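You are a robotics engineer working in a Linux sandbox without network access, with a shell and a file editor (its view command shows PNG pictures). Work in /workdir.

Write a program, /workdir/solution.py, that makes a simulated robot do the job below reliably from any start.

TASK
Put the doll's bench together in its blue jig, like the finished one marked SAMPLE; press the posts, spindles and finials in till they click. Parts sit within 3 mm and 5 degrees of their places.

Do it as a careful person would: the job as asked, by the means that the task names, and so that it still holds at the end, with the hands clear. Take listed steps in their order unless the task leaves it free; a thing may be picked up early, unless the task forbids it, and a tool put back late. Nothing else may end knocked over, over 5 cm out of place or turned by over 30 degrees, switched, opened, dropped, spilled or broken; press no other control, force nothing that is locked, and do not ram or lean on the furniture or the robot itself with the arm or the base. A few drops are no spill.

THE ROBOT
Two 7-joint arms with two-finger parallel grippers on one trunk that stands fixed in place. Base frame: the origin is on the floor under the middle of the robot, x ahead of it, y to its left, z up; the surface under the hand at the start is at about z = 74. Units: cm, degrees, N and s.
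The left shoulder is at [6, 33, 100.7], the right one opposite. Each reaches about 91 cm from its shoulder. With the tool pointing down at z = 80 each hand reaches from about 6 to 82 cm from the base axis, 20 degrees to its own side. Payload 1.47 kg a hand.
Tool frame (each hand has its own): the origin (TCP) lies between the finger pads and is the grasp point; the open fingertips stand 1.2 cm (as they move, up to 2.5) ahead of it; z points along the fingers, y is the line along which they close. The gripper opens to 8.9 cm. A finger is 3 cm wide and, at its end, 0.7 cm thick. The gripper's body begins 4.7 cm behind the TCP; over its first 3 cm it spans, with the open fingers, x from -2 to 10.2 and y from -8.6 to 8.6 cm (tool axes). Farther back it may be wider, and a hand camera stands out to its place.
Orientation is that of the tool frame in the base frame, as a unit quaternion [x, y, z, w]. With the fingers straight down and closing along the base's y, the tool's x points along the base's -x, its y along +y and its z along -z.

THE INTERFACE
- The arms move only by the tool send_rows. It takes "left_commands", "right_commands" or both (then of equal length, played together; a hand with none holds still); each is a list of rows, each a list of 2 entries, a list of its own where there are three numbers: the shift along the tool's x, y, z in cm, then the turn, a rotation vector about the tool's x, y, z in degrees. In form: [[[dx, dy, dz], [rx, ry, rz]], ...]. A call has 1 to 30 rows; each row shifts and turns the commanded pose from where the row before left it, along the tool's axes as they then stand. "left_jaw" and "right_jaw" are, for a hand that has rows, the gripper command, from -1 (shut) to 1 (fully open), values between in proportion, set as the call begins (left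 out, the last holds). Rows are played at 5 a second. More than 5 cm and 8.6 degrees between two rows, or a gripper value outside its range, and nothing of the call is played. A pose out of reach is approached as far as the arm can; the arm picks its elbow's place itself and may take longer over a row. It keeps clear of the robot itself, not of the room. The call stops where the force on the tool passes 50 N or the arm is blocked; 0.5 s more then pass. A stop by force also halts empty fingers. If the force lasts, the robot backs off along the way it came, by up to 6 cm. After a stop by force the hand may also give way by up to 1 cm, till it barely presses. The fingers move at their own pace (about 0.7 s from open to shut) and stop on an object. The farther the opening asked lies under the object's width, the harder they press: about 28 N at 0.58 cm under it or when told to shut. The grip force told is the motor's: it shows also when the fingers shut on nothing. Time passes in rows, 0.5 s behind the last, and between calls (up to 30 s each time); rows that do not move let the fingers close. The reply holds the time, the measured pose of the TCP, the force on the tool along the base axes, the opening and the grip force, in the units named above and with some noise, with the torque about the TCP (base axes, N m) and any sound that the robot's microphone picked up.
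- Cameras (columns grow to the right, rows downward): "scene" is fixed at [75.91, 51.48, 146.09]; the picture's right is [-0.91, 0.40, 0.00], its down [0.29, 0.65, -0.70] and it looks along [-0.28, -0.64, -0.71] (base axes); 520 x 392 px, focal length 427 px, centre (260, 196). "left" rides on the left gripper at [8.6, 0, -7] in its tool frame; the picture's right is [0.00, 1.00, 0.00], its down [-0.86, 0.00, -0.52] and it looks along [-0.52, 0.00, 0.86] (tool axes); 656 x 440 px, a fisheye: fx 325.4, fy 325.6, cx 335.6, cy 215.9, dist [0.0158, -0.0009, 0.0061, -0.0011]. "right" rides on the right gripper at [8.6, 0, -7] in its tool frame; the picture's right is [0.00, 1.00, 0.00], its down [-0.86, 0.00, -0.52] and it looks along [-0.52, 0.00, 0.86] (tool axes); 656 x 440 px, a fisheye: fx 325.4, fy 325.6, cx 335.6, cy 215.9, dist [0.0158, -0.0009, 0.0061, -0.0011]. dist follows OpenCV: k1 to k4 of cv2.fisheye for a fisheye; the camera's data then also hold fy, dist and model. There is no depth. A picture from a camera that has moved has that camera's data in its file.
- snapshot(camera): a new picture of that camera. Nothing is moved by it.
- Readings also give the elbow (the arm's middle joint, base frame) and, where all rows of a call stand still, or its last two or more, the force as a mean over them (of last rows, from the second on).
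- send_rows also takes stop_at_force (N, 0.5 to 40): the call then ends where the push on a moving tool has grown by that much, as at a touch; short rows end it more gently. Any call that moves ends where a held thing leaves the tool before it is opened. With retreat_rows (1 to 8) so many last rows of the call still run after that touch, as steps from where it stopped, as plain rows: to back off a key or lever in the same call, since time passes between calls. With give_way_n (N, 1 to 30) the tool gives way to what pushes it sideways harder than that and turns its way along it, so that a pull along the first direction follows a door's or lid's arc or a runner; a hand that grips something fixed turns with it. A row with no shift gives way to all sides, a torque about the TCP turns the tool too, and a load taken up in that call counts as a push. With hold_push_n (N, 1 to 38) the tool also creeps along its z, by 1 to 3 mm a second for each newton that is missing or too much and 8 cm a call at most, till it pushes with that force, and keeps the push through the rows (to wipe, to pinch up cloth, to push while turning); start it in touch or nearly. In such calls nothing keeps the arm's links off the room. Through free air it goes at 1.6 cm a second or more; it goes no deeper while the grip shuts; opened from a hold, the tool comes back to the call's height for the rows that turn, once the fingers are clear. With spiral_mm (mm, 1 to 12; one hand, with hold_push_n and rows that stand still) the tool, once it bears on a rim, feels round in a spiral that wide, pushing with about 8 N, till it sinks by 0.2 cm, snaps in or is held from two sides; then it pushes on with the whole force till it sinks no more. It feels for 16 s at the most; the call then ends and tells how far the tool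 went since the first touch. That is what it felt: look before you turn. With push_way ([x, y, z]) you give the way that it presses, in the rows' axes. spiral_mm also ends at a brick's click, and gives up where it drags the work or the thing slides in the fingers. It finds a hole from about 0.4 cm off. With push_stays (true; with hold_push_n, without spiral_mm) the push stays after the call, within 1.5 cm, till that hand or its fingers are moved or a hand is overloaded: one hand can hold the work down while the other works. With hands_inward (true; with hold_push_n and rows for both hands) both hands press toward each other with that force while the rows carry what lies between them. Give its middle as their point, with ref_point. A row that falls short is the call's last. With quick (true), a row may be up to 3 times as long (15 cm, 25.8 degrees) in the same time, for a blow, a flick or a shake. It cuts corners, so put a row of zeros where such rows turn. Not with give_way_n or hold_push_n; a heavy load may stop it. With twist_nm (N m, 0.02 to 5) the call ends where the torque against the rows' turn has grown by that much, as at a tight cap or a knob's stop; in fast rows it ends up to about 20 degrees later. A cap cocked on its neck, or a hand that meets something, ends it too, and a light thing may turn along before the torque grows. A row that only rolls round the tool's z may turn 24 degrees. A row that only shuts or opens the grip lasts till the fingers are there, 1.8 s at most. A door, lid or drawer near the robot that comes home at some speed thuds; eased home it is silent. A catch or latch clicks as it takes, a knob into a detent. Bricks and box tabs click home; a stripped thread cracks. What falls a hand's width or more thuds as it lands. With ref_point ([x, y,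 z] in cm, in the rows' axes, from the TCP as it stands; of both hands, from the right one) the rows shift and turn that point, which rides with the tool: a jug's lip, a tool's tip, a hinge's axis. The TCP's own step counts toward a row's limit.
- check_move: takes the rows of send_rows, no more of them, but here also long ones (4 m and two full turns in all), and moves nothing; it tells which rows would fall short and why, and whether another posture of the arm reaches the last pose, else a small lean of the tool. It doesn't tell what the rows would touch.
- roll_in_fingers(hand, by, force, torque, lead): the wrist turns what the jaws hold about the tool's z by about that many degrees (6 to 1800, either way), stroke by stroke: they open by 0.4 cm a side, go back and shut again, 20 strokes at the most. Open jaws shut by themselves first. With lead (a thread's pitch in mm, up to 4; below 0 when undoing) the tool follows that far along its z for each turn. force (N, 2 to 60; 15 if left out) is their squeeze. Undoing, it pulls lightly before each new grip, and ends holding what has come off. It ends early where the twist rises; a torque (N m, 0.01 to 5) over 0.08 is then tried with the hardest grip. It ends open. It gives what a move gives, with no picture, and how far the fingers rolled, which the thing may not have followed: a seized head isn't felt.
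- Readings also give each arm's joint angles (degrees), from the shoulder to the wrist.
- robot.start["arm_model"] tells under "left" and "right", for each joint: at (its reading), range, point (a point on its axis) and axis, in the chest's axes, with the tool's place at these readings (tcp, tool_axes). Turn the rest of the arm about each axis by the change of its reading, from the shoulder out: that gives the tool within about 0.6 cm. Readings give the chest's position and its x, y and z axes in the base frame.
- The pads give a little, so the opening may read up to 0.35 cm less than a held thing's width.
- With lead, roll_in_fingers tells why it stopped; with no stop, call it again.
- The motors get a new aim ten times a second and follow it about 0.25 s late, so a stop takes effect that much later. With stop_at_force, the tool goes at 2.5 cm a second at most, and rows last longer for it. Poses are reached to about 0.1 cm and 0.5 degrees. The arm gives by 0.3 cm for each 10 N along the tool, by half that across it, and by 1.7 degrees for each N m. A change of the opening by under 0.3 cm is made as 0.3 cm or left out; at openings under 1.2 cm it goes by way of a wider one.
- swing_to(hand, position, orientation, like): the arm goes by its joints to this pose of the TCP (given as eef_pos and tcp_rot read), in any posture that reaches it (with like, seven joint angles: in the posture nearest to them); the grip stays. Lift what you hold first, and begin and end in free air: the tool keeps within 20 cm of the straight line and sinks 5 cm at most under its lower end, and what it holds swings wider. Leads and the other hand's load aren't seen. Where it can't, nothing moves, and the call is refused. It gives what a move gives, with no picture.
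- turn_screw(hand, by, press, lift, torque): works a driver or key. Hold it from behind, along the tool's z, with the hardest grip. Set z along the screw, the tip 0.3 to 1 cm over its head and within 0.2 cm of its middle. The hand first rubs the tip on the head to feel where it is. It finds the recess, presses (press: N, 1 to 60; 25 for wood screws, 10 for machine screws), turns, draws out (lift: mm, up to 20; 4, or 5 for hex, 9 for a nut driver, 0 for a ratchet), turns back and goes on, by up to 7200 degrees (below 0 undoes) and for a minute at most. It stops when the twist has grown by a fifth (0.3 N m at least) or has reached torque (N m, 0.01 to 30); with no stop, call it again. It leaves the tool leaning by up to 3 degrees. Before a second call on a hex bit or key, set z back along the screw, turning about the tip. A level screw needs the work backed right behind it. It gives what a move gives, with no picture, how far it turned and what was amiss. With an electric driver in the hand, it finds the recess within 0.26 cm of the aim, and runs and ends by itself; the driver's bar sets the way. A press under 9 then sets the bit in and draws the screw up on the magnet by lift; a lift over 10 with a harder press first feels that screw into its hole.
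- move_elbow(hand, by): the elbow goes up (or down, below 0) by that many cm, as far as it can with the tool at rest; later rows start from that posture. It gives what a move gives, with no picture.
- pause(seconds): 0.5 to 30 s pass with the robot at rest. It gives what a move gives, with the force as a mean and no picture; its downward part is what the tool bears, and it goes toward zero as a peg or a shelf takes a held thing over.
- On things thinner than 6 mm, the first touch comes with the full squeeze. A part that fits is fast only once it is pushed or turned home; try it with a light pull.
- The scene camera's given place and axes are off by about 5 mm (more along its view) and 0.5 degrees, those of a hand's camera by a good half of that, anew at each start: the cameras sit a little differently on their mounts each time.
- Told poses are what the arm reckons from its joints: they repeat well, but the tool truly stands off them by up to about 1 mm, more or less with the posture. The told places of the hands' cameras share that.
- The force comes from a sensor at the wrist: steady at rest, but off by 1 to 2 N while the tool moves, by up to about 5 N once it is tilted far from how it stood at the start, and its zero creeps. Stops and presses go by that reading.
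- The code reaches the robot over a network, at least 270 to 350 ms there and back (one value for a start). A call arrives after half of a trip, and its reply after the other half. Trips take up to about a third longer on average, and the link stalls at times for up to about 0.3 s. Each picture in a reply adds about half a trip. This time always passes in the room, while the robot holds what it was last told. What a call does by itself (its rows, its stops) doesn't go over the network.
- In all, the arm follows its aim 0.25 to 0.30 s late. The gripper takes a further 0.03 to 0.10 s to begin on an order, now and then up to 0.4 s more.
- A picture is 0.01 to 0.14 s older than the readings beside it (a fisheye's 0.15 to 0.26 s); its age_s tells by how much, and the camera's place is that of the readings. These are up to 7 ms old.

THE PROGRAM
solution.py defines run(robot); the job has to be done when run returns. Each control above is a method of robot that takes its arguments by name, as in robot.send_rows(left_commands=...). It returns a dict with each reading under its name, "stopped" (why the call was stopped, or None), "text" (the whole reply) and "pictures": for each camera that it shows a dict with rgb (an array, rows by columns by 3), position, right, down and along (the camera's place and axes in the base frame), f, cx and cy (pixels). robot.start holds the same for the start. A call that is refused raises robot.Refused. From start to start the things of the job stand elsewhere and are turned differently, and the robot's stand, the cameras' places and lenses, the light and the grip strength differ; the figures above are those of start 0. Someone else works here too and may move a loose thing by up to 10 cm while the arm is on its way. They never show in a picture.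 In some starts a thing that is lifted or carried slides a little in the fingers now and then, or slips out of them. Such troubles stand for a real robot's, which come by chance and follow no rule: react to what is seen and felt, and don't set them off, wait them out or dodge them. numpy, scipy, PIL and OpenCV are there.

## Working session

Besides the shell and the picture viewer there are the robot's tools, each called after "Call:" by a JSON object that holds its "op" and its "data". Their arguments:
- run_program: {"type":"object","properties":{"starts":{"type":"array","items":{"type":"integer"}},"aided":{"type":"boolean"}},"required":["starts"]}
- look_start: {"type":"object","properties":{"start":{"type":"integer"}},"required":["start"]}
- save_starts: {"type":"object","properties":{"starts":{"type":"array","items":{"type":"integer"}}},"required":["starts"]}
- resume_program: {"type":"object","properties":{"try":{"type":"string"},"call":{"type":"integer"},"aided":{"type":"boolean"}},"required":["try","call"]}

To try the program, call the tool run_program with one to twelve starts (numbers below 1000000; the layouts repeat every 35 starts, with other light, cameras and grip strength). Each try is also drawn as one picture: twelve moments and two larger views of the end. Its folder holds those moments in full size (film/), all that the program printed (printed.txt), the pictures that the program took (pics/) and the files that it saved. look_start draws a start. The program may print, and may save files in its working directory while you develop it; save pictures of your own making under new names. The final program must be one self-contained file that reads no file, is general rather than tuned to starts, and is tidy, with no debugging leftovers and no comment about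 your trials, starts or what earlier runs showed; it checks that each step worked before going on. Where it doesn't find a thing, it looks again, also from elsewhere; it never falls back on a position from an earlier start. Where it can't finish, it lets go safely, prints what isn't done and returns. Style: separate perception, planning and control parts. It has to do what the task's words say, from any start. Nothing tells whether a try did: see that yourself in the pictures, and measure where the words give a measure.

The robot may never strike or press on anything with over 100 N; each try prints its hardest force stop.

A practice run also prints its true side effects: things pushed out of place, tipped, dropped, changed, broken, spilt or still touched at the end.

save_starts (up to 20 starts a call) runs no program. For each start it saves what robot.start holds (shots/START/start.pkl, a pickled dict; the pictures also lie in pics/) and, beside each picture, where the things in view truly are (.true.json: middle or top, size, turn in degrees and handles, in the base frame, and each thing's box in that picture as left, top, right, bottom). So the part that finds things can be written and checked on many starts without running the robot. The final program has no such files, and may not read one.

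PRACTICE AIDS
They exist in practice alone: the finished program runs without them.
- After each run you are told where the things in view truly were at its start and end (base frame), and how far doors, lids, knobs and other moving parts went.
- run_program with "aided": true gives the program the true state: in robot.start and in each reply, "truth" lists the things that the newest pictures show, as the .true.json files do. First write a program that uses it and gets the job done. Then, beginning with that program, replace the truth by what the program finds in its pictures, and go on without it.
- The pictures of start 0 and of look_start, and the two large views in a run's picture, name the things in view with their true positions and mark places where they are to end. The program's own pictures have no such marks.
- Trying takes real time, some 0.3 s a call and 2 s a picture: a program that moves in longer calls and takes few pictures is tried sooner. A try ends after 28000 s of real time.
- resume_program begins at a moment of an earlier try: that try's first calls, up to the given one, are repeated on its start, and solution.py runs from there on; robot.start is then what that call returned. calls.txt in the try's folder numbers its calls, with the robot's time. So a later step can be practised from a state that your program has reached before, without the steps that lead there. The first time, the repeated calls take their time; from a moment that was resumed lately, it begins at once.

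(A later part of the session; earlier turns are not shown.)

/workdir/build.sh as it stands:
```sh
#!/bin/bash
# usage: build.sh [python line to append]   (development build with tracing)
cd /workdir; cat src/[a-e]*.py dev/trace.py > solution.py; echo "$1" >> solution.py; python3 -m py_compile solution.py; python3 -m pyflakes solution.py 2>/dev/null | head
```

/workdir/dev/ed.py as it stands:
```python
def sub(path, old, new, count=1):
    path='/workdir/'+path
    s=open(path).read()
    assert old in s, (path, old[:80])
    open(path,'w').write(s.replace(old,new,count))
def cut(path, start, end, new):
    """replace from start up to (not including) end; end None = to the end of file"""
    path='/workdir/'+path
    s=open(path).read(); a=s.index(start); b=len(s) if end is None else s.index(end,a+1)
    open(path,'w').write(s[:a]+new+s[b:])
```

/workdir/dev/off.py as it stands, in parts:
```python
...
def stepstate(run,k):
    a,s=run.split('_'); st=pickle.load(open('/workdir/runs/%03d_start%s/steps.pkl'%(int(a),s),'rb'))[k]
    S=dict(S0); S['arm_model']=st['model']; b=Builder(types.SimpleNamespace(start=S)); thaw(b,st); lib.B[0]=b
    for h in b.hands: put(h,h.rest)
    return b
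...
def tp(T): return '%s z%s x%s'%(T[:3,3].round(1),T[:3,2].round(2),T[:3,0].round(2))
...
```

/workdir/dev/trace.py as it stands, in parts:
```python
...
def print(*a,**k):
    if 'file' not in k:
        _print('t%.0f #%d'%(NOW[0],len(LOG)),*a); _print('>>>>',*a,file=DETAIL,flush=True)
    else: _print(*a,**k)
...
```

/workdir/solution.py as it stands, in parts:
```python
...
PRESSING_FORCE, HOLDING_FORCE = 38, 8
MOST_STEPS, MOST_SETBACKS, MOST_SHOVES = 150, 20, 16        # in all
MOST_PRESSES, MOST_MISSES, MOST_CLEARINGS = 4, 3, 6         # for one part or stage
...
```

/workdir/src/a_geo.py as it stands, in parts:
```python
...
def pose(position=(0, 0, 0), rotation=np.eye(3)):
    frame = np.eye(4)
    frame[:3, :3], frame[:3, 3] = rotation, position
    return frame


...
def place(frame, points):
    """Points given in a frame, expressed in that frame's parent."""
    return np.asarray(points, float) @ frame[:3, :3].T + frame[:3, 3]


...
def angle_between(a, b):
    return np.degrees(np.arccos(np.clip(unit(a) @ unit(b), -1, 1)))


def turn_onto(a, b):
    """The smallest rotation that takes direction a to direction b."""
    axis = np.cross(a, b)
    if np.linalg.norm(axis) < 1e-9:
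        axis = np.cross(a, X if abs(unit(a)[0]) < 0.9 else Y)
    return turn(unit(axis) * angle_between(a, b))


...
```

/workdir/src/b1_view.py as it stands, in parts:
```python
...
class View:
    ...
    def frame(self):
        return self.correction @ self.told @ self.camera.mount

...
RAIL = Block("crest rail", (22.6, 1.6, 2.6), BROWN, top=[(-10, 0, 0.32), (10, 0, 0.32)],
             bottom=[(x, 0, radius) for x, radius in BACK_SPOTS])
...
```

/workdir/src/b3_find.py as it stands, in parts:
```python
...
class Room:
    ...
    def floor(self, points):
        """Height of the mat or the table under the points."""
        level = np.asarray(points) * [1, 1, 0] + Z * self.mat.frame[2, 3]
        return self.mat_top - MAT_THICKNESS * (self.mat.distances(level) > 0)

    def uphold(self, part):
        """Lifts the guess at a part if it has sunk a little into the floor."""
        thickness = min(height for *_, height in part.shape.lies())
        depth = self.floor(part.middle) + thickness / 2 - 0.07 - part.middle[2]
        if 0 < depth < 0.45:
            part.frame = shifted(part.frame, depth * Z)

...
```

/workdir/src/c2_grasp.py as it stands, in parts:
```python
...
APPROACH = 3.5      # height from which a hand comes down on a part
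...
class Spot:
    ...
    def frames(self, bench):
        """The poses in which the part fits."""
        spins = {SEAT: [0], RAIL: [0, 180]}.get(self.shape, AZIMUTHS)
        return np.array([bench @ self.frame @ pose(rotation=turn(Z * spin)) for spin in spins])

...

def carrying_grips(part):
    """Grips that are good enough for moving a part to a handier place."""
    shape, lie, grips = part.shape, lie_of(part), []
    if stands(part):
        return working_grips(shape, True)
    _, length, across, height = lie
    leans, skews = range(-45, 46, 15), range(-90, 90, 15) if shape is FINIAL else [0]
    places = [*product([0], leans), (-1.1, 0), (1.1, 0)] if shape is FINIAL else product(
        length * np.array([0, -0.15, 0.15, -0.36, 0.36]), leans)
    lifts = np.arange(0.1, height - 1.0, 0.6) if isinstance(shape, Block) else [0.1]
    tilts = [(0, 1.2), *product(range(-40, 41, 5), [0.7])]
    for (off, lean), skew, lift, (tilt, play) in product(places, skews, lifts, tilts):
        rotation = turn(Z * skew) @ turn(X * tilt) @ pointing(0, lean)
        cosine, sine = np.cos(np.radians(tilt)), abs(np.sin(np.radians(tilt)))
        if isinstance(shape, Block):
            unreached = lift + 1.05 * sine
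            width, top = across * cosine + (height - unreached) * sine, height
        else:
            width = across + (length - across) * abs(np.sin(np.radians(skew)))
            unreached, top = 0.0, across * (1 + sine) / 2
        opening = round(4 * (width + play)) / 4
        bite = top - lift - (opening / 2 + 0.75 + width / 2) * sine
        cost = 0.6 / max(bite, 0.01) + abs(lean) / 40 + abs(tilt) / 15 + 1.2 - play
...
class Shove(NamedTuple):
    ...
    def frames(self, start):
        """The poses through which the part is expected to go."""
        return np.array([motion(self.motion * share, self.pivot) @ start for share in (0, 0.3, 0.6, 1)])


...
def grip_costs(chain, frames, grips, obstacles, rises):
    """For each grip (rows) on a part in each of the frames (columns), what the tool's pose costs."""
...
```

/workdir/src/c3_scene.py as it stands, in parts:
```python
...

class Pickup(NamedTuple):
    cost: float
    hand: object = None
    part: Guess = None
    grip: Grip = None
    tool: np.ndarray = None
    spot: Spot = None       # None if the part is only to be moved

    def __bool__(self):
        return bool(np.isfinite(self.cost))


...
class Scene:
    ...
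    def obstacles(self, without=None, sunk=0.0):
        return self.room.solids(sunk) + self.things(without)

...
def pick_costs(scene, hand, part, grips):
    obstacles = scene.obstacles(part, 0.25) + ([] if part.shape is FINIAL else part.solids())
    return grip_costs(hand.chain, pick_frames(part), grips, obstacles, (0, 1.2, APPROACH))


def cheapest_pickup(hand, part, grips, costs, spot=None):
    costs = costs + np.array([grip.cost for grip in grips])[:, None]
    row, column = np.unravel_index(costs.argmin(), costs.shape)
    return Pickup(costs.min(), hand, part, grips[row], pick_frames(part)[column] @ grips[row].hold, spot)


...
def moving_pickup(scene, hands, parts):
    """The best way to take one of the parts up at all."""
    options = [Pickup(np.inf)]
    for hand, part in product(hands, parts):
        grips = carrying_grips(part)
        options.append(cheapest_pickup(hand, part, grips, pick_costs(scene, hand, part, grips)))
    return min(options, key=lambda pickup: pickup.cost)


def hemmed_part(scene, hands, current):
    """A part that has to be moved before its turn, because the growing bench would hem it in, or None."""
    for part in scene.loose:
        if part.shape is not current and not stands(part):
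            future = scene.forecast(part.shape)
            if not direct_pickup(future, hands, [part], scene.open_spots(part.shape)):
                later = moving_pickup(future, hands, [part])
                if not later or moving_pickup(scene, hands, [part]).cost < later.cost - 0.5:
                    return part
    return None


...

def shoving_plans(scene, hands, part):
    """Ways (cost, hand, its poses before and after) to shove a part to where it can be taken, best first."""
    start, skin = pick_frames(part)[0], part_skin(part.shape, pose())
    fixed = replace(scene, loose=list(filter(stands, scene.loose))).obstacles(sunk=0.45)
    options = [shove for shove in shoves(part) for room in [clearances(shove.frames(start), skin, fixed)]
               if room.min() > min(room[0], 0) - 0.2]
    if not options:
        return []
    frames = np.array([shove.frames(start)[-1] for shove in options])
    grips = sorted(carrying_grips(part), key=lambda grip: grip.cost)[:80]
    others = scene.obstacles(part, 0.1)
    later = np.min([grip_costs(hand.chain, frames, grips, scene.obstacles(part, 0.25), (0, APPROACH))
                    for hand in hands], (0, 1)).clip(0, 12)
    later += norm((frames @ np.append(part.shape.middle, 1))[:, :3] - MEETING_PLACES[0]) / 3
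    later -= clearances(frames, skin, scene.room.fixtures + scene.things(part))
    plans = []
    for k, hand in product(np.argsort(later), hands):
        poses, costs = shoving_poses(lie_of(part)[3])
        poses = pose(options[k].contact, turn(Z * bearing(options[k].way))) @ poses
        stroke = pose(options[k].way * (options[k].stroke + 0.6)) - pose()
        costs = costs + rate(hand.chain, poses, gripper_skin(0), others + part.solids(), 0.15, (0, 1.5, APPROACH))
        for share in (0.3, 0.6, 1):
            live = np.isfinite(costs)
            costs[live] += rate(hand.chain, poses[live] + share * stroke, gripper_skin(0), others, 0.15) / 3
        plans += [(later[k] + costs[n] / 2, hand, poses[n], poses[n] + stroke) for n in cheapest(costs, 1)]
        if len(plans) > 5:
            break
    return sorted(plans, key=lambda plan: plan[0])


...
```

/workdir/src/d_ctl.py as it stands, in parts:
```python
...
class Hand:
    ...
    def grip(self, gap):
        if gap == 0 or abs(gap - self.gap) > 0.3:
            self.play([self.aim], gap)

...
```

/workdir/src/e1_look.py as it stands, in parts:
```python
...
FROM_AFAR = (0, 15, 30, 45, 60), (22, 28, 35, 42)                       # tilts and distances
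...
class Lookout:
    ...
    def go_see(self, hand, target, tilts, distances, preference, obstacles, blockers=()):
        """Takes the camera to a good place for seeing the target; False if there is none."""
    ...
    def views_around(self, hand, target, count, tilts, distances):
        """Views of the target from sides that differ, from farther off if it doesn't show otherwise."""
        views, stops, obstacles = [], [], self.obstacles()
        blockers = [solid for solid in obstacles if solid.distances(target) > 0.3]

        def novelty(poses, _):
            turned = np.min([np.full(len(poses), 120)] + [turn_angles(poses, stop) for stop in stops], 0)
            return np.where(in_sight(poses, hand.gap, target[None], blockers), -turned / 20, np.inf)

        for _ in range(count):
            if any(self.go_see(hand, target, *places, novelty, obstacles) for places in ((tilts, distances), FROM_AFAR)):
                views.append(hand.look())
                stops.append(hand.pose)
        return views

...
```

```bash
cd /workdir/dev && python3 - <<'E'
from ed import *
sub('src/c2_grasp.py','''def carrying_grips(part):
    """Grips that are good enough for moving a part to a handier place."""''','''def carrying_grips(part, finely=False):
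    """Grips that are good enough for moving a part to a handier place, coarsely or finely graded."""''')
sub('src/c2_grasp.py','''    tilts = [(0, 1.2), *product(range(-40, 41, 5), [0.7])]
''','''    tilts = [(0, 1.2), *product(range(-40, 41, 5), [0.7])]
    if finely:
        places = product(length * np.linspace(-0.42, 0.42, 15), range(-50, 51, 10))
        tilts = product(range(-39, 40, 3), [0.7])
''')
sub('src/c3_scene.py','''    options = [Pickup(np.inf)]
    for hand, part in product(hands, parts):
        grips = carrying_grips(part)
        options.append(cheapest_pickup(hand, part, grips, pick_costs(scene, hand, part, grips)))
    return min(options, key=lambda pickup: pickup.cost)
''','''    options = [Pickup(np.inf)]
    for finely, part in product((False, True), parts):
        if not finely or isinstance(part.shape, Block) and not any(options):
            grips = carrying_grips(part, finely)
            options += [cheapest_pickup(hand, part, grips, pick_costs(scene, hand, part, grips)) for hand in hands]
    return min(options, key=lambda pickup: pickup.cost)
''')
sub('src/c3_scene.py','''def shoving_plans(scene, hands, part):''','''def taking_costs(scene, hands, part, frames):
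    """What it would cost to take a part up, if it lay in each of these poses."""
    def costs_of(grips, own):
        return np.min([grip_costs(hand.chain, own, grips, scene.obstacles(part, 0.25), (0, APPROACH))
                       for hand in hands], (0, 1))

    costs = costs_of(sorted(carrying_grips(part), key=lambda grip: grip.cost)[:80], frames)
    hard = np.isinf(costs)
    if isinstance(part.shape, Block) and hard.any():
        costs[hard] = 3 + costs_of(carrying_grips(part, True), frames[hard])
    return costs


def shoving_plans(scene, hands, part):''')
sub('src/c3_scene.py','''    grips = sorted(carrying_grips(part), key=lambda grip: grip.cost)[:80]
    others = scene.obstacles(part, 0.1)
    later = np.min([grip_costs(hand.chain, frames, grips, scene.obstacles(part, 0.25), (0, APPROACH))
                    for hand in hands], (0, 1)).clip(0, 12)
''','''    others = scene.obstacles(part, 0.1)
    later = taking_costs(scene, hands, part, frames).clip(0, 12)
''')
sub('src/b3_find.py','''        """Lifts the guess at a part if it has sunk a little into the floor."""
''','''        """Lifts the guess at a part if it has sunk a little into the floor, and levels a block that lies flat."""
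        if isinstance(part.shape, Block) and abs(part.frame[2, 0]) < 0.025:
            up = max([*part.frame[:3, :3].T, *-part.frame[:3, :3].T], key=lambda axis: axis[2])
            if angle_between(up, Z) < 6:
                part.frame = pose(part.middle, turn_onto(up, Z) @ part.frame[:3, :3])
''')
sub('src/e1_look.py','''            if any(self.go_see(hand, target, *places, novelty, obstacles) for places in ((tilts, distances), FROM_AFAR)):
''','''            if (self.go_see(hand, target, tilts, distances, novelty, obstacles)
                    or self.go_see(hand, target, *FROM_AFAR, novelty, obstacles)):
''')
E
grep -n "uphold" ../src/*.py
cat > t53.py <<'E'
from off import *
for run in ('35_191','35_226'):
    b=stepstate(run,0); s=b.scene
    part=[p for p in s.loose if p.shape is RAIL][0]; s.room.uphold(part); print(tp(part.frame))
    t=time.time(); p=moving_pickup(s,b.hands,[part]); print(p.cost,time.time()-t)
    t=time.time(); P=shoving_plans(s,b.hands,part); print(time.time()-t)
    for c,h,a,e in P: print('  %.1f'%c,h.side,tp(a),(e-a)[:3,3].round(1))
E
OMP_NUM_THREADS=1 python3 t53.py
```

```text
../src/b3_find.py:154:    def uphold(self, part):
../src/b3_find.py:333:        room.uphold(part)
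../src/e1_look.py:122:        self.scene.room.uphold(part)
[84.2 -7.5 74.8] z[-0.99  0.17  0.  ] x[0.17 0.99 0.  ]
inf 0.31577086448669434
1.365750789642334
  21.3 left [85.1  5.9 77. ] z[ 0.77 -0.12 -0.62] x[0.63 0.11 0.77] [ 0.6 -3.1  0. ]
  22.6 left [84.8  6.2 77. ] z[ 0.77 -0.12 -0.62] x[0.62 0.37 0.7 ] [ 1.  -5.5  0. ]
  23.4 right [ 81.4 -21.7  77.1] z[ 0.56  0.49 -0.66] x[ 0.78 -0.04  0.63] [1.5 2.7 0. ]
  28.2 right [ 82.  -20.7  77.2] z[ 0.52  0.17 -0.84] x[ 0.85 -0.15  0.5 ] [0.5 3.1 0. ]
[84.2 -7.6 74.8] z[-0.98  0.17 -0.  ] x[ 0.17  0.98 -0.  ]
inf 0.32323431968688965
1.0758025646209717
  22.2 left [85.   5.8 76.9] z[ 0.77 -0.13 -0.62] x[ 0.6  -0.15  0.78] [ 0.5 -3.1  0. ]
  23.6 left [84.8  6.4 77. ] z[ 0.77 -0.13 -0.62] x[0.56 0.59 0.58] [ 1.  -5.5  0. ]
  28.5 right [ 81.9 -20.7  77.1] z[ 0.52  0.17 -0.84] x[ 0.85 -0.15  0.5 ] [0.5 3.1 0. ]
```

```bash
cd /workdir && ./build.sh && sed -i 's/^MOST_STEPS, MOST_SETBACKS, MOST_SHOVES = 150, 20, 16/MOST_STEPS, MOST_SETBACKS, MOST_SHOVES = 9, 4, 16/' solution.py && grep -n "^MOST_STEPS" solution.py
```

```text
2253:MOST_STEPS, MOST_SETBACKS, MOST_SHOVES = 9, 4, 16        # in all
```

Call:
{"op": "run_program", "data": {"starts": [191,226,121,51], "aided": true}}

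```text
start 191: the program ran to its end; ended at 498 s after 192 calls; force stops 0; side effects: none; picture: runs/037_start191/film.png
truly, at the start (base frame, cm): blue leg jig middle [62.5, 2.0, 76.7], turned -90.0 degrees; doll bench leg middle [55.0, 34.2, 79.4], turned -90.0 degrees; doll bench leg middle [55.0, 29.8, 79.4], turned -90.0 degrees; doll bench leg middle [55.0, 25.4, 79.4], turned -90.0 degrees; doll bench leg middle [55.0, 21.0, 79.4], turned -90.0 degrees; doll bench seat middle [46.9, 24.9, 75.7], turned 89.0 degrees; crest rail middle [84.1, -7.6, 74.8], turned 80.0 degrees; pale back spindle middle [68.0, -15.5, 79.6], turned -90.0 degrees; pale back spindle middle [68.0, -19.9, 79.6], turned -90.0 degrees; pale back spindle middle [68.0, -24.3, 79.6], turned -90.0 degrees; pale back spindle middle [68.0, -28.7, 79.6], turned -90.0 degrees; pale back spindle middle [68.0, -33.1, 79.6], turned -90.0 degrees; thick back post middle [68.0, 31.0, 79.6], turned -90.0 degrees; thick back post middle [68.0, 25.0, 79.6], turned -90.0 degrees; acorn finial middle [63.0, -34.5, 75.7], turned -22.0 degrees; acorn finial middle [44.7, -6.0, 74.7], turned -112.0 degrees
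truly, at the end (base frame, cm): blue leg jig middle [62.5, 2.0, 76.7], turned -90.0 degrees; doll bench leg middle [64.3, -6.0, 79.8], turned 75.0 degrees; doll bench leg middle [64.3, 10.0, 79.9], turned -30.0 degrees; doll bench leg middle [37.9, -24.0, 74.8], turned 179.0 degrees; doll bench leg middle [60.7, -6.1, 79.8], turned 165.0 degrees; doll bench seat middle [46.9, 24.9, 75.7], turned 89.0 degrees; crest rail middle [83.9, -9.3, 74.8], turned 80.0 degrees; pale back spindle middle [68.0, -15.5, 79.6], turned -90.0 degrees; pale back spindle middle [68.0, -19.9, 79.6], turned -90.0 degrees; pale back spindle middle [68.0, -24.3, 79.6], turned -90.0 degrees; pale back spindle middle [68.0, -28.7, 79.6], turned -90.0 degrees; pale back spindle middle [68.0, -33.1, 79.6], turned -90.0 degrees; thick back post middle [68.0, 31.0, 79.6], turned -90.0 degrees; thick back post middle [68.0, 25.0, 79.6], turned -90.0 degrees; acorn finial middle [63.0, -34.5, 75.7], turned -22.0 degrees; acorn finial middle [44.7, -6.0, 74.7], turned -112.0 degrees
t497 #63 Not done: leg not in place, seat not in place, post not in place, post not in place, spindle not in place, spindle not in place, spindle not in place, spindle not in place, spindle not in place, crest rail not in place, finial not in place, finial not in place
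t497 #63 real 385 cpu 39 MB 267

start 226: the program ran to its end; ended at 489 s after 192 calls; force stops 0; side effects: none; picture: runs/037_start226/film.png
truly, at the start (base frame, cm): blue leg jig middle [62.5, 2.0, 76.7], turned -90.0 degrees; doll bench leg middle [55.0, 34.2, 79.4], turned -90.0 degrees; doll bench leg middle [55.0, 29.8, 79.4], turned -90.0 degrees; doll bench leg middle [55.0, 25.4, 79.4], turned -90.0 degrees; doll bench leg middle [55.0, 21.0, 79.4], turned -90.0 degrees; doll bench seat middle [46.9, 24.9, 75.7], turned 89.0 degrees; crest rail middle [84.1, -7.6, 74.8], turned 80.0 degrees; pale back spindle middle [68.0, -15.5, 79.6], turned -90.0 degrees; pale back spindle middle [68.0, -19.9, 79.6], turned -90.0 degrees; pale back spindle middle [68.0, -24.3, 79.6], turned -90.0 degrees; pale back spindle middle [68.0, -28.7, 79.6], turned -90.0 degrees; pale back spindle middle [68.0, -33.1, 79.6], turned -90.0 degrees; thick back post middle [68.0, 31.0, 79.6], turned -90.0 degrees; thick back post middle [68.0, 25.0, 79.6], turned -90.0 degrees; acorn finial middle [63.0, -34.5, 75.7], turned -22.0 degrees; acorn finial middle [44.7, -6.0, 74.7], turned -112.0 degrees
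truly, at the end (base frame, cm): blue leg jig middle [62.5, 2.0, 76.7], turned -90.0 degrees; doll bench leg middle [38.8, -24.2, 74.8], turned -179.0 degrees; doll bench leg middle [60.7, -6.1, 79.8], turned 165.0 degrees; doll bench leg middle [64.3, -6.0, 79.8], turned -180.0 degrees; doll bench leg middle [64.3, 10.0, 79.8], turned 0.0 degrees; doll bench seat middle [46.9, 24.9, 75.7], turned 89.0 degrees; crest rail middle [83.9, -9.4, 74.8], turned 80.0 degrees; pale back spindle middle [68.0, -15.5, 79.6], turned -90.0 degrees; pale back spindle middle [68.0, -19.9, 79.6], turned -90.0 degrees; pale back spindle middle [68.0, -24.3, 79.6], turned -90.0 degrees; pale back spindle middle [68.0, -28.7, 79.6], turned -90.0 degrees; pale back spindle middle [68.0, -33.1, 79.6], turned -90.0 degrees; thick back post middle [68.0, 31.0, 79.6], turned -90.0 degrees; thick back post middle [68.0, 25.0, 79.6], turned -90.0 degrees; acorn finial middle [63.0, -34.5, 75.7], turned -22.0 degrees; acorn finial middle [44.7, -6.0, 74.7], turned -112.0 degrees
t489 #63 Not done: leg not in place, seat not in place, post not in place, post not in place, spindle not in place, spindle not in place, spindle not in place, spindle not in place, spindle not in place, crest rail not in place, finial not in place, finial not in place
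t489 #63 real 378 cpu 39 MB 262

start 121: the program ran to its end; ended at 557 s after 230 calls; force stops 0; side effects: none; picture: runs/037_start121/film.png
truly, at the start (base frame, cm): blue leg jig middle [62.5, 2.0, 76.7], turned -90.0 degrees; doll bench leg middle [55.0, 34.2, 79.4], turned -90.0 degrees; doll bench leg middle [55.0, 29.8, 79.4], turned -90.0 degrees; doll bench leg middle [55.0, 25.4, 79.4], turned -90.0 degrees; doll bench leg middle [55.0, 21.0, 79.4], turned -90.0 degrees; doll bench seat middle [46.9, 24.9, 75.7], turned 89.0 degrees; crest rail middle [84.1, -7.6, 74.8], turned 80.0 degrees; pale back spindle middle [68.0, -15.5, 79.6], turned -90.0 degrees; pale back spindle middle [68.0, -19.9, 79.6], turned -90.0 degrees; pale back spindle middle [68.0, -24.3, 79.6], turned -90.0 degrees; pale back spindle middle [68.0, -28.7, 79.6], turned -90.0 degrees; pale back spindle middle [68.0, -33.1, 79.6], turned -90.0 degrees; thick back post middle [68.0, 31.0, 79.6], turned -90.0 degrees; thick back post middle [68.0, 25.0, 79.6], turned -90.0 degrees; acorn finial middle [63.0, -34.5, 75.7], turned -22.0 degrees; acorn finial middle [44.7, -6.0, 74.7], turned -112.0 degrees
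truly, at the end (base frame, cm): blue leg jig middle [62.5, 2.0, 76.7], turned -90.0 degrees; doll bench leg middle [64.3, 10.0, 79.9], turned -60.0 degrees; doll bench leg middle [64.3, -6.0, 79.8], turned -180.0 degrees; doll bench leg middle [60.7, -6.0, 79.8], turned 75.0 degrees; doll bench leg middle [55.0, 21.0, 79.4], turned -90.0 degrees; doll bench seat middle [46.9, 24.9, 75.7], turned 89.0 degrees; crest rail middle [83.8, -11.1, 74.8], turned 80.0 degrees; pale back spindle middle [68.0, -15.5, 79.6], turned -90.0 degrees; pale back spindle middle [68.0, -19.9, 79.6], turned -90.0 degrees; pale back spindle middle [68.0, -24.3, 79.6], turned -90.0 degrees; pale back spindle middle [68.0, -28.7, 79.6], turned -90.0 degrees; pale back spindle middle [68.0, -33.1, 79.6], turned -90.0 degrees; thick back post middle [68.0, 31.0, 79.6], turned -90.0 degrees; thick back post middle [68.0, 25.0, 79.6], turned -90.0 degrees; acorn finial middle [63.0, -34.5, 75.7], turned -22.0 degrees; acorn finial middle [44.7, -6.0, 74.7], turned -112.0 degrees
t557 #79 Not done: leg not in place, seat not in place, post not in place, post not in place, spindle not in place, spindle not in place, spindle not in place, spindle not in place, spindle not in place, crest rail not in place, finial not in place, finial not in place
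t557 #79 real 425 cpu 44 MB 267

start 51: the program ran to its end; ended at 424 s after 166 calls; force stops 0; side effects: none; picture: runs/037_start51/film.png
truly, at the start (base frame, cm): blue leg jig middle [62.5, 2.0, 76.7], turned -90.0 degrees; doll bench leg middle [55.0, 34.2, 79.4], turned -90.0 degrees; doll bench leg middle [55.0, 29.8, 79.4], turned -90.0 degrees; doll bench leg middle [55.0, 25.4, 79.4], turned -90.0 degrees; doll bench leg middle [55.0, 21.0, 79.4], turned -90.0 degrees; doll bench seat middle [46.9, 24.9, 75.7], turned 89.0 degrees; crest rail middle [84.1, -7.6, 74.8], turned 80.0 degrees; pale back spindle middle [68.0, -15.5, 79.6], turned -90.0 degrees; pale back spindle middle [68.0, -19.9, 79.6], turned -90.0 degrees; pale back spindle middle [68.0, -24.3, 79.6], turned -90.0 degrees; pale back spindle middle [68.0, -28.7, 79.6], turned -90.0 degrees; pale back spindle middle [68.0, -33.1, 79.6], turned -90.0 degrees; thick back post middle [68.0, 31.0, 79.6], turned -90.0 degrees; thick back post middle [68.0, 25.0, 79.6], turned -90.0 degrees; acorn finial middle [63.0, -34.5, 75.7], turned -22.0 degrees; acorn finial middle [44.7, -6.0, 74.7], turned -112.0 degrees
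truly, at the end (base frame, cm): blue leg jig middle [62.5, 2.0, 76.7], turned -90.0 degrees; doll bench leg middle [64.3, -6.0, 79.8], turned 120.0 degrees; doll bench leg middle [60.7, 10.0, 79.9], turned -30.0 degrees; doll bench leg middle [60.7, -6.1, 79.8], turned 170.0 degrees; doll bench leg middle [64.3, 9.9, 79.8], turned 16.0 degrees; doll bench seat middle [46.9, 24.9, 75.7], turned 89.0 degrees; crest rail middle [84.1, -7.6, 74.8], turned 80.0 degrees; pale back spindle middle [68.0, -15.5, 79.6], turned -90.0 degrees; pale back spindle middle [68.0, -19.9, 79.6], turned -90.0 degrees; pale back spindle middle [68.0, -24.3, 79.6], turned -90.0 degrees; pale back spindle middle [68.0, -28.7, 79.6], turned -90.0 degrees; pale back spindle middle [68.0, -33.1, 79.6], turned -90.0 degrees; thick back post middle [68.0, 31.0, 79.6], turned -90.0 degrees; thick back post middle [68.0, 25.0, 79.6], turned -90.0 degrees; acorn finial middle [63.0, -34.5, 75.7], turned -22.0 degrees; acorn finial middle [44.7, -6.0, 74.7], turned -112.0 degrees
t424 #54 Not done: seat not in place, post not in place, post not in place, spindle not in place, spindle not in place, spindle not in place, spindle not in place, spindle not in place, crest rail not in place, finial not in place, finial not in place
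t424 #54 real 347 cpu 41 MB 280
```

```bash
cd /workdir && for s in 191 226 121 51; do echo == $s; grep -E '^(SHOVE|PICK|>>>>|PUT|HAND)|refit study' runs/037_start$s/detail.txt | cut -c1-170 | head -14; done; sed -n '/^SHOVE/,+14p' runs/037_start191/detail.txt | cut -c1-220 | head -30; grep -n -A40 "^STEP 7" runs/037_start191/detail.txt | grep -v '^[0-9]*-      ' | cut -c1-200 | head -30
```

```text
== 191
  refit study moved [-0.03  0.02 -0.04] turn 179.1 sup 0.86 n456
SHOVE crest rail [84.2 -7.5 74.7] left cost 21.5 lean 52 [85.1  5.9 76.9] [ 0.6 -3.   0. ]
PICK t259 ('leg', 'left', array([55. , 34.2, 79.4]), 'cost 0.9 lean 25', 3)
PICK t326 ('leg', 'left', array([55. , 20.9, 79.4]), 'cost 1.1 lean 25', 2)
PICK t387 ('leg', 'left', array([55.1, 29.7, 79.5]), 'cost 0.8 lean 24', 1)
PICK t445 ('leg', 'left', array([55. , 25.3, 79.4]), 'cost 0.9 lean 10', 0)
PUT [ 38.   -28.45  74.82] yaw 90.0 tilt 90.0 4.9
>>>> Not done: leg not in place, seat not in place, post not in place, post not in place, spindle not in place, spindle not in place, spindle not in place, spindle not in
>>>> real 385 cpu 39 MB 267
== 226
  refit study moved [-0.05 -0.02  0.15] turn 179.9 sup 0.90 n468
SHOVE crest rail [84.1 -7.6 74.9] left cost 21.4 lean 52 [85.1  5.8 77.1] [ 0.5 -3.1  0. ]
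PICK t255 ('leg', 'left', array([55. , 25.3, 79.5]), 'cost 0.9 lean 25', 3)
PICK t312 ('leg', 'left', array([55. , 29.7, 79.5]), 'cost 1.1 lean 25', 2)
PICK t380 ('leg', 'left', array([55. , 20.9, 79.5]), 'cost 0.8 lean 25', 1)
PICK t432 ('leg', 'left', array([55. , 34.1, 79.5]), 'cost 0.9 lean 10', 0)
PUT [ 38.   -28.45  74.8 ] yaw 90.0 tilt 90.0 4.8
>>>> Not done: leg not in place, seat not in place, post not in place, post not in place, spindle not in place, spindle not in place, spindle not in place, spindle not in
>>>> real 378 cpu 39 MB 262
== 121
  refit study moved [-0.03  0.01  0.05] turn 179.8 sup 0.86 n468
SHOVE crest rail [84.2 -7.6 74.8] left cost 21.3 lean 52 [85.1  5.9 77. ] [ 0.6 -3.1  0. ]
  refit study moved [-0.01 -0.01 -0.04] turn 179.9 sup 0.92 n468
SHOVE crest rail [84.  -9.3 74.9] left cost 22.2 lean 48 [85.   4.7 77. ] [ 0.5 -3.1  0. ]
PICK t357 ('leg', 'left', array([55.2, 29.8, 79.4]), 'cost 0.9 lean 25', 3)
PICK t422 ('leg', 'left', array([55.2, 25.4, 79.4]), 'cost 1.1 lean 25', 2)
PICK t487 ('leg', 'left', array([55.2, 34.2, 79.4]), 'cost 0.8 lean 25', 1)
>>>> Not done: leg not in place, seat not in place, post not in place, post not in place, spindle not in place, spindle not in place, spindle not in place, spindle not in
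>>>> real 425 cpu 44 MB 267
== 51
PICK t166 ('leg', 'left', array([55. , 34.2, 79.5]), 'cost 0.9 lean 25', 3)
PICK t237 ('leg', 'left', array([55.1, 25.4, 79.4]), 'cost 1.1 lean 25', 2)
PICK t298 ('leg', 'left', array([55.1, 20.9, 79.5]), 'cost 0.8 lean 25', 1)
PICK t358 ('leg', 'left', array([55.1, 29.8, 79.5]), 'cost 0.9 lean 9', 0)
>>>> Not done: seat not in place, post not in place, post not in place, spindle not in place, spindle not in place, spindle not in place, spindle not in place, spindle no
>>>> real 347 cpu 41 MB 280
SHOVE crest rail [84.2 -7.5 74.7] left cost 21.5 lean 52 [85.1  5.9 76.9] [ 0.6 -3.   0. ]
      r t187.5 n19 p[ 56.01 -55.01 100.86] e[ 0.01 -0.02  0.16] a[-0.1 -0.1  0. ] F[-0.1  0.4  0. ] g8.88   
      l t191.5 n1 p[ 56.01  54.96 100.72] e[-0.01 -0.05  0.02] a[0.1 0.1 0.2] F[-0.3 -0.1 -0.1] g0.00 [-1.0]  
      l t196.0 n17 p[85.03  5.83 80.45] e[-0.04 -0.08  0.02] a[-0.1  0.   0. ] F[ 0.6 -0.4  0.1] g0.00   
      l t199.3 n12 p[85.07  5.89 76.99] e[-0.   -0.02  0.06] a[-0.1  0.   0. ] F[ 0.1 -0.1  0. ] g0.00 [3.5]  
      l t201.7 n7 p[85.56  2.85 76.99] e[-0.07 -0.01  0.06] a[-0.   0.   0.1] F[ 0.4 -0.1 -0.5] g0.00 [10]  
      l t202.9 n1 p[85.39  3.32 77.06] e[-0.08 -0.02  0.07] a[-0.1 -0.  -0. ] F[ 0.3  0.3 -0.5] g0.00   
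      l t205.3 n7 p[85.43  3.37 80.57] e[0.04 0.05 0.01] a[0. 0. 0.] F[0.6 0.1 0. ] g0.00 [12]  
      l t210.4 n17 p[ 56.09  54.94 100.76] e[ 0.07 -0.07  0.06] a[-0.2 -0.2 -0. ] F[ 0.2 -0.1 -0.1] g0.00   
      l t213.2 n1 p[ 56.03  54.99 100.74] e[ 0.01 -0.02  0.04] a[-0.2 -0.2 -0. ] F[ 0.2  0.  -0.2] g8.88 [1.0]  
      l t215.3 n6 p[40.76 47.19 97.11] e[ 0.02 -0.04  0.  ] a[-0. -0.  0.] F[ 0.6  0.  -0.2] g8.88   
      picture 27 survey left
      l t218.4 n7 p[42.57 31.03 97.12] e[ 0.   -0.04  0.01] a[0.1 0.2 0. ] F[ 0.1  0.1 -0.6] g8.88   
      picture 28 survey left
      l t221.1 n6 p[42.57 13.99 97.06] e[ 0.   -0.08 -0.05] a[ 0.1 -0.1 -0.1] F[0.3 0.3 0. ] g8.88   
192:STEP 7 t409.9
195-  watch True lean 25 ray [24. -6. -2.]
198-  measure views 2 base 0.92 n274 [62.54  1.9  76.74] yaw -90.0 tilt 0.1 part 0.83 n264 rel [0.24 0.08 4.92] yaw -29.8 tilt 1.0 rival 0 ['0.83', '0.83']
199-  miss [[-0.08, 0.24, -1.57]]
207-  measure views 2 base 0.91 n289 [62.51  1.9  76.75] yaw -89.9 tilt 0.1 part 0.87 n262 rel [-0.03 -0.03  3.39] yaw -29.9 tilt 0.5 rival 0 ['0.87', '0.87']
208-  miss [[0.03, -0.04, -0.04]]
210-  lower 3 N depth 2.97 [0.4 0.1 0.8] False
215-  judge views 2 base 0.90 n293 [62.52  1.88 76.72] yaw -89.9 tilt 0.2 part 0.83 n204 rel [-0.05  0.    0.06] yaw -0.0 tilt 0.2 rival 0 ['0.83', '0.27']
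216-STEP 8 t444.9
217-PICK t445 ('leg', 'left', array([55. , 25.3, 79.4]), 'cost 0.9 lean 10', 0)
221-  refit recheck moved [-0.03  0.01  0.  ] turn 0.3 sup 0.83 n112
228-PUT [ 38.   -28.45  74.82] yaw 90.0 tilt 90.0 4.9
```

```bash
cd /workdir/dev && python3 - <<'E'
from ed import *
sub('src/c3_scene.py','''    """A part that has to be moved before its turn, because the growing bench would hem it in, or None."""''','''    """A part to move before its turn, as it is hard to get at or the growing bench would hem it in, or None."""''')
sub('src/c3_scene.py','''                if not later or moving_pickup(scene, hands, [part]).cost < later.cost - 0.5:
''','''                lead = -0.5 if later.cost > HARD_PICKUP else 0.5
                if not later or moving_pickup(scene, hands, [part]).cost < later.cost - lead:
''')
sub('src/c3_scene.py','''class Pickup(NamedTuple):''','''HARD_PICKUP = 7.5       # the cost from which a pickup is only just possible


class Pickup(NamedTuple):''')
E
OMP_NUM_THREADS=1 timeout 550 python3 - <<'E'
import subprocess
ps=[subprocess.Popen(['python3','t13.py',f'range({k},35,4)'],stdout=subprocess.PIPE,stderr=subprocess.STDOUT,text=True) for k in range(4)]
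for p in ps: print(p.communicate()[0][-2500:])
E
nproc
```

```text
0  [mv fiR 2 l0 >[41. -1.] 2] t41
4  E [mv fiR 3 l30 >[39.  7.] 2] t40
8  E [mv fiL 2 l15 >[38. -2.] 2] [mv crL 4 l33 >[42. 18.] 3] t52
12  E [mv crR 7 l41 >[38.  0.] 3] [mv fiR 4 l0 >[46. -2.] 2] t40
handover right [-1.   2.7 -0.7] 6 t2
   2.8 [ 60.   0. 104.] yaw 90.00 tilt 41.41 [ 0.    0.87 -0.5 ] [ 0.68  0.52 -0.51] [-0.37 -0.9  -0.22] [ 5.8 -0.   2. ]
   3.0 [ 50.   0. 104.] yaw 120.00 tilt 30.00 [-0.43  0.75 -0.5 ] [ 0.24  0.95 -0.2 ] [ 0.48 -0.82 -0.31] [5.8 0.  2. ]
   3.0 [ 60.   0. 104.] yaw 90.00 tilt 41.41 [ 0.    0.87 -0.5 ] [ 0.68  0.52 -0.51] [-0.37 -0.9  -0.22] [5.8 0.  2. ]
16  E [mv crR 12 l47 >[38.  0.] 2] t40
20  p20 t28
24  [mv crL 4 l15 >[42.  6.] 2] t39
28  [mv crR 4 l21 >[38.  0.] 2] t46
32  t31

1  [mv crR 3 l30 >[42.  6.] 2] t38
5  t32
9  [mv crL 3 l20 >[46.  0.] 3] [mv fiR 4 l30 >[47.  1.] 2] t48
13  [mv crL 3 l15 >[46.  0.] 3] [mv fiR 3 l30 >[48.  6.] 2] t45
17  p20 p20 p20 p20 p20 t22
21  E [mv fiR 3 l30 >[42. 20.] 2] [mv fiR 1 l0 >[41. -1.] 2] t53
25  t38
29  t38
33  t35

2  t31
6  [mv crR 3 l10 >[42.  0.] 2] [mv fiR 2 l0 >[40.  0.] 2] t58
10  p20 p20 p30 t27
14  t27
18  t33
22  E [mv crL 4 l45 >[ 38. -24.] 3] p20 [mv fiR 2 l15 >[46.  2.] 2] [mv fiR 3 l45 >[48.  0.] 2] p20 t52
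26  [mv crR 4 l33 >[38.  0.] 2] t49
30  t38
34  t35

3  [mv fiR 3 l30 >[45. -1.] 2] [mv fiR 3 l0 >[47.  1.] 2] t45
7  t24
11  [mv fiR 4 l0 >[42. -2.] 2] t45
15  E [mv fiR 3 l45 >[ 60. -18.] 2] t41
19  [mv fiL 2 l0 >[41.  1.] 2] t54
23  E [mv crL 5 l33 >[38. -6.] 3] E [mv fiR 2 l0 >[42.  4.] 2] t43
27  [mv fiR 1 l0 >[42.  2.] 2] t52
31  [mv crL 3 l15 >[42.  0.] 2] t46

2
```

```bash
cd /workdir && ./build.sh && sed -i 's/^MOST_STEPS, MOST_SETBACKS, MOST_SHOVES = 150, 20, 16/MOST_STEPS, MOST_SETBACKS, MOST_SHOVES = 6, 4, 16/' solution.py && grep -n "^MOST_STEPS" solution.py
```

```text
2257:MOST_STEPS, MOST_SETBACKS, MOST_SHOVES = 6, 4, 16        # in all
```

Call:
{"op": "run_program", "data": {"starts": [191,121,51], "aided": true}}

```text
start 191: the program ran to its end; ended at 497 s after 205 calls; force stops 0; side effects: none; picture: runs/038_start191/film.png
truly, at the start (base frame, cm): blue leg jig middle [62.5, 2.0, 76.7], turned -90.0 degrees; doll bench leg middle [55.0, 34.2, 79.4], turned -90.0 degrees; doll bench leg middle [55.0, 29.8, 79.4], turned -90.0 degrees; doll bench leg middle [55.0, 25.4, 79.4], turned -90.0 degrees; doll bench leg middle [55.0, 21.0, 79.4], turned -90.0 degrees; doll bench seat middle [46.9, 24.9, 75.7], turned 89.0 degrees; crest rail middle [84.1, -7.6, 74.8], turned 80.0 degrees; pale back spindle middle [68.0, -15.5, 79.6], turned -90.0 degrees; pale back spindle middle [68.0, -19.9, 79.6], turned -90.0 degrees; pale back spindle middle [68.0, -24.3, 79.6], turned -90.0 degrees; pale back spindle middle [68.0, -28.7, 79.6], turned -90.0 degrees; pale back spindle middle [68.0, -33.1, 79.6], turned -90.0 degrees; thick back post middle [68.0, 31.0, 79.6], turned -90.0 degrees; thick back post middle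 [68.0, 25.0, 79.6], turned -90.0 degrees; acorn finial middle [63.0, -34.5, 75.7], turned -22.0 degrees; acorn finial middle [44.7, -6.0, 74.7], turned -112.0 degrees
truly, at the end (base frame, cm): blue leg jig middle [62.5, 2.0, 76.7], turned -90.0 degrees; doll bench leg middle [55.0, 34.2, 79.4], turned -90.0 degrees; doll bench leg middle [55.0, 29.8, 79.4], turned -90.0 degrees; doll bench leg middle [55.0, 25.4, 79.4], turned -90.0 degrees; doll bench leg middle [38.2, 0.1, 74.8], turned -45.0 degrees; doll bench seat middle [46.9, 24.9, 75.7], turned 89.0 degrees; crest rail middle [42.1, -23.9, 75.3], turned -90.0 degrees; pale back spindle middle [68.0, -15.5, 79.6], turned -90.0 degrees; pale back spindle middle [68.0, -19.9, 79.6], turned -90.0 degrees; pale back spindle middle [68.0, -24.3, 79.6], turned -90.0 degrees; pale back spindle middle [68.0, -28.7, 79.6], turned -91.0 degrees; pale back spindle middle [68.0, -33.1, 79.6], turned -90.0 degrees; thick back post middle [68.0, 31.0, 79.6], turned -90.0 degrees; thick back post middle [68.0, 25.0, 79.6], turned -90.0 degrees; acorn finial middle [63.0, -34.5, 75.7], turned -22.0 degrees; acorn finial middle [44.7, -6.0, 74.7], turned -112.0 degrees
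t313 #48 Setback: the fingers did not shut on the crest rail as they should
t495 #68 Not done: leg not in place, leg not in place, leg not in place, leg not in place, seat not in place, post not in place, post not in place, spindle not in place, spindle not in place, spindle not in place, spindle not in place, spindle not in place, crest rail not in place, finial not in place, finial not in place
t495 #68 real 397 cpu 46 MB 267

start 121: the program ran to its end; ended at 463 s after 194 calls; force stops 0; side effects: none; picture: runs/038_start121/film.png
truly, at the start (base frame, cm): blue leg jig middle [62.5, 2.0, 76.7], turned -90.0 degrees; doll bench leg middle [55.0, 34.2, 79.4], turned -90.0 degrees; doll bench leg middle [55.0, 29.8, 79.4], turned -90.0 degrees; doll bench leg middle [55.0, 25.4, 79.4], turned -90.0 degrees; doll bench leg middle [55.0, 21.0, 79.4], turned -90.0 degrees; doll bench seat middle [46.9, 24.9, 75.7], turned 89.0 degrees; crest rail middle [84.1, -7.6, 74.8], turned 80.0 degrees; pale back spindle middle [68.0, -15.5, 79.6], turned -90.0 degrees; pale back spindle middle [68.0, -19.9, 79.6], turned -90.0 degrees; pale back spindle middle [68.0, -24.3, 79.6], turned -90.0 degrees; pale back spindle middle [68.0, -28.7, 79.6], turned -90.0 degrees; pale back spindle middle [68.0, -33.1, 79.6], turned -90.0 degrees; thick back post middle [68.0, 31.0, 79.6], turned -90.0 degrees; thick back post middle [68.0, 25.0, 79.6], turned -90.0 degrees; acorn finial middle [63.0, -34.5, 75.7], turned -22.0 degrees; acorn finial middle [44.7, -6.0, 74.7], turned -112.0 degrees
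truly, at the end (base frame, cm): blue leg jig middle [62.5, 2.0, 76.7], turned -90.0 degrees; doll bench leg middle [37.7, -30.5, 74.7], turned -138.0 degrees; doll bench leg middle [55.0, 29.8, 79.4], turned -90.0 degrees; doll bench leg middle [55.0, 25.4, 79.4], turned -90.0 degrees; doll bench leg middle [55.0, 21.0, 79.4], turned -90.0 degrees; doll bench seat middle [46.9, 24.9, 75.7], turned 89.0 degrees; crest rail middle [38.1, 0.0, 75.3], turned 90.0 degrees; pale back spindle middle [68.0, -15.5, 79.6], turned -90.0 degrees; pale back spindle middle [68.0, -19.9, 79.6], turned -90.0 degrees; pale back spindle middle [67.5, -23.5, 79.7], turned -90.0 degrees; pale back spindle middle [68.0, -28.7, 79.6], turned -90.0 degrees; pale back spindle middle [68.0, -33.1, 79.6], turned -90.0 degrees; thick back post middle [68.0, 31.0, 79.6], turned -90.0 degrees; thick back post middle [68.0, 25.0, 79.6], turned -90.0 degrees; acorn finial middle [63.0, -34.5, 75.7], turned -22.0 degrees; acorn finial middle [44.7, -6.0, 74.7], turned -112.0 degrees
t285 #45 Setback: the fingers did not shut on the crest rail as they should
t463 #65 Not done: leg not in place, leg not in place, leg not in place, leg not in place, seat not in place, post not in place, post not in place, spindle not in place, spindle not in place, spindle not in place, spindle not in place, spindle not in place, crest rail not in place, finial not in place, finial not in place
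t463 #65 real 363 cpu 39 MB 267

start 51: the program ran to its end; ended at 483 s after 202 calls; force stops 0; side effects: none; picture: runs/038_start51/film.png
truly, at the start (base frame, cm): blue leg jig middle [62.5, 2.0, 76.7], turned -90.0 degrees; doll bench leg middle [55.0, 34.2, 79.4], turned -90.0 degrees; doll bench leg middle [55.0, 29.8, 79.4], turned -90.0 degrees; doll bench leg middle [55.0, 25.4, 79.4], turned -90.0 degrees; doll bench leg middle [55.0, 21.0, 79.4], turned -90.0 degrees; doll bench seat middle [46.9, 24.9, 75.7], turned 89.0 degrees; crest rail middle [84.1, -7.6, 74.8], turned 80.0 degrees; pale back spindle middle [68.0, -15.5, 79.6], turned -90.0 degrees; pale back spindle middle [68.0, -19.9, 79.6], turned -90.0 degrees; pale back spindle middle [68.0, -24.3, 79.6], turned -90.0 degrees; pale back spindle middle [68.0, -28.7, 79.6], turned -90.0 degrees; pale back spindle middle [68.0, -33.1, 79.6], turned -90.0 degrees; thick back post middle [68.0, 31.0, 79.6], turned -90.0 degrees; thick back post middle [68.0, 25.0, 79.6], turned -90.0 degrees; acorn finial middle [63.0, -34.5, 75.7], turned -22.0 degrees; acorn finial middle [44.7, -6.0, 74.7], turned -112.0 degrees
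truly, at the end (base frame, cm): blue leg jig middle [62.5, 2.0, 76.7], turned -90.0 degrees; doll bench leg middle [55.0, 34.2, 79.4], turned -90.0 degrees; doll bench leg middle [55.0, 29.8, 79.4], turned -90.0 degrees; doll bench leg middle [55.0, 25.4, 79.4], turned -90.0 degrees; doll bench leg middle [37.7, -30.1, 74.8], turned -132.0 degrees; doll bench seat middle [46.9, 24.9, 75.7], turned 89.0 degrees; crest rail middle [37.7, -0.2, 75.3], turned -90.0 degrees; pale back spindle middle [68.0, -15.5, 79.6], turned -90.0 degrees; pale back spindle middle [68.0, -19.9, 79.6], turned -90.0 degrees; pale back spindle middle [68.0, -24.3, 79.6], turned -90.0 degrees; pale back spindle middle [68.0, -28.7, 79.6], turned -90.0 degrees; pale back spindle middle [68.0, -33.1, 79.6], turned -90.0 degrees; thick back post middle [68.0, 31.0, 79.6], turned -90.0 degrees; thick back post middle [68.0, 25.0, 79.6], turned -90.0 degrees; acorn finial middle [63.0, -34.5, 75.7], turned -22.0 degrees; acorn finial middle [44.7, -6.0, 74.7], turned -112.0 degrees
t292 #45 Setback: the fingers did not shut on the crest rail as they should
t480 #65 Not done: leg not in place, leg not in place, leg not in place, leg not in place, seat not in place, post not in place, post not in place, spindle not in place, spindle not in place, spindle not in place, spindle not in place, spindle not in place, crest rail not in place, finial not in place, finial not in place
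t480 #65 real 383 cpu 44 MB 275
```

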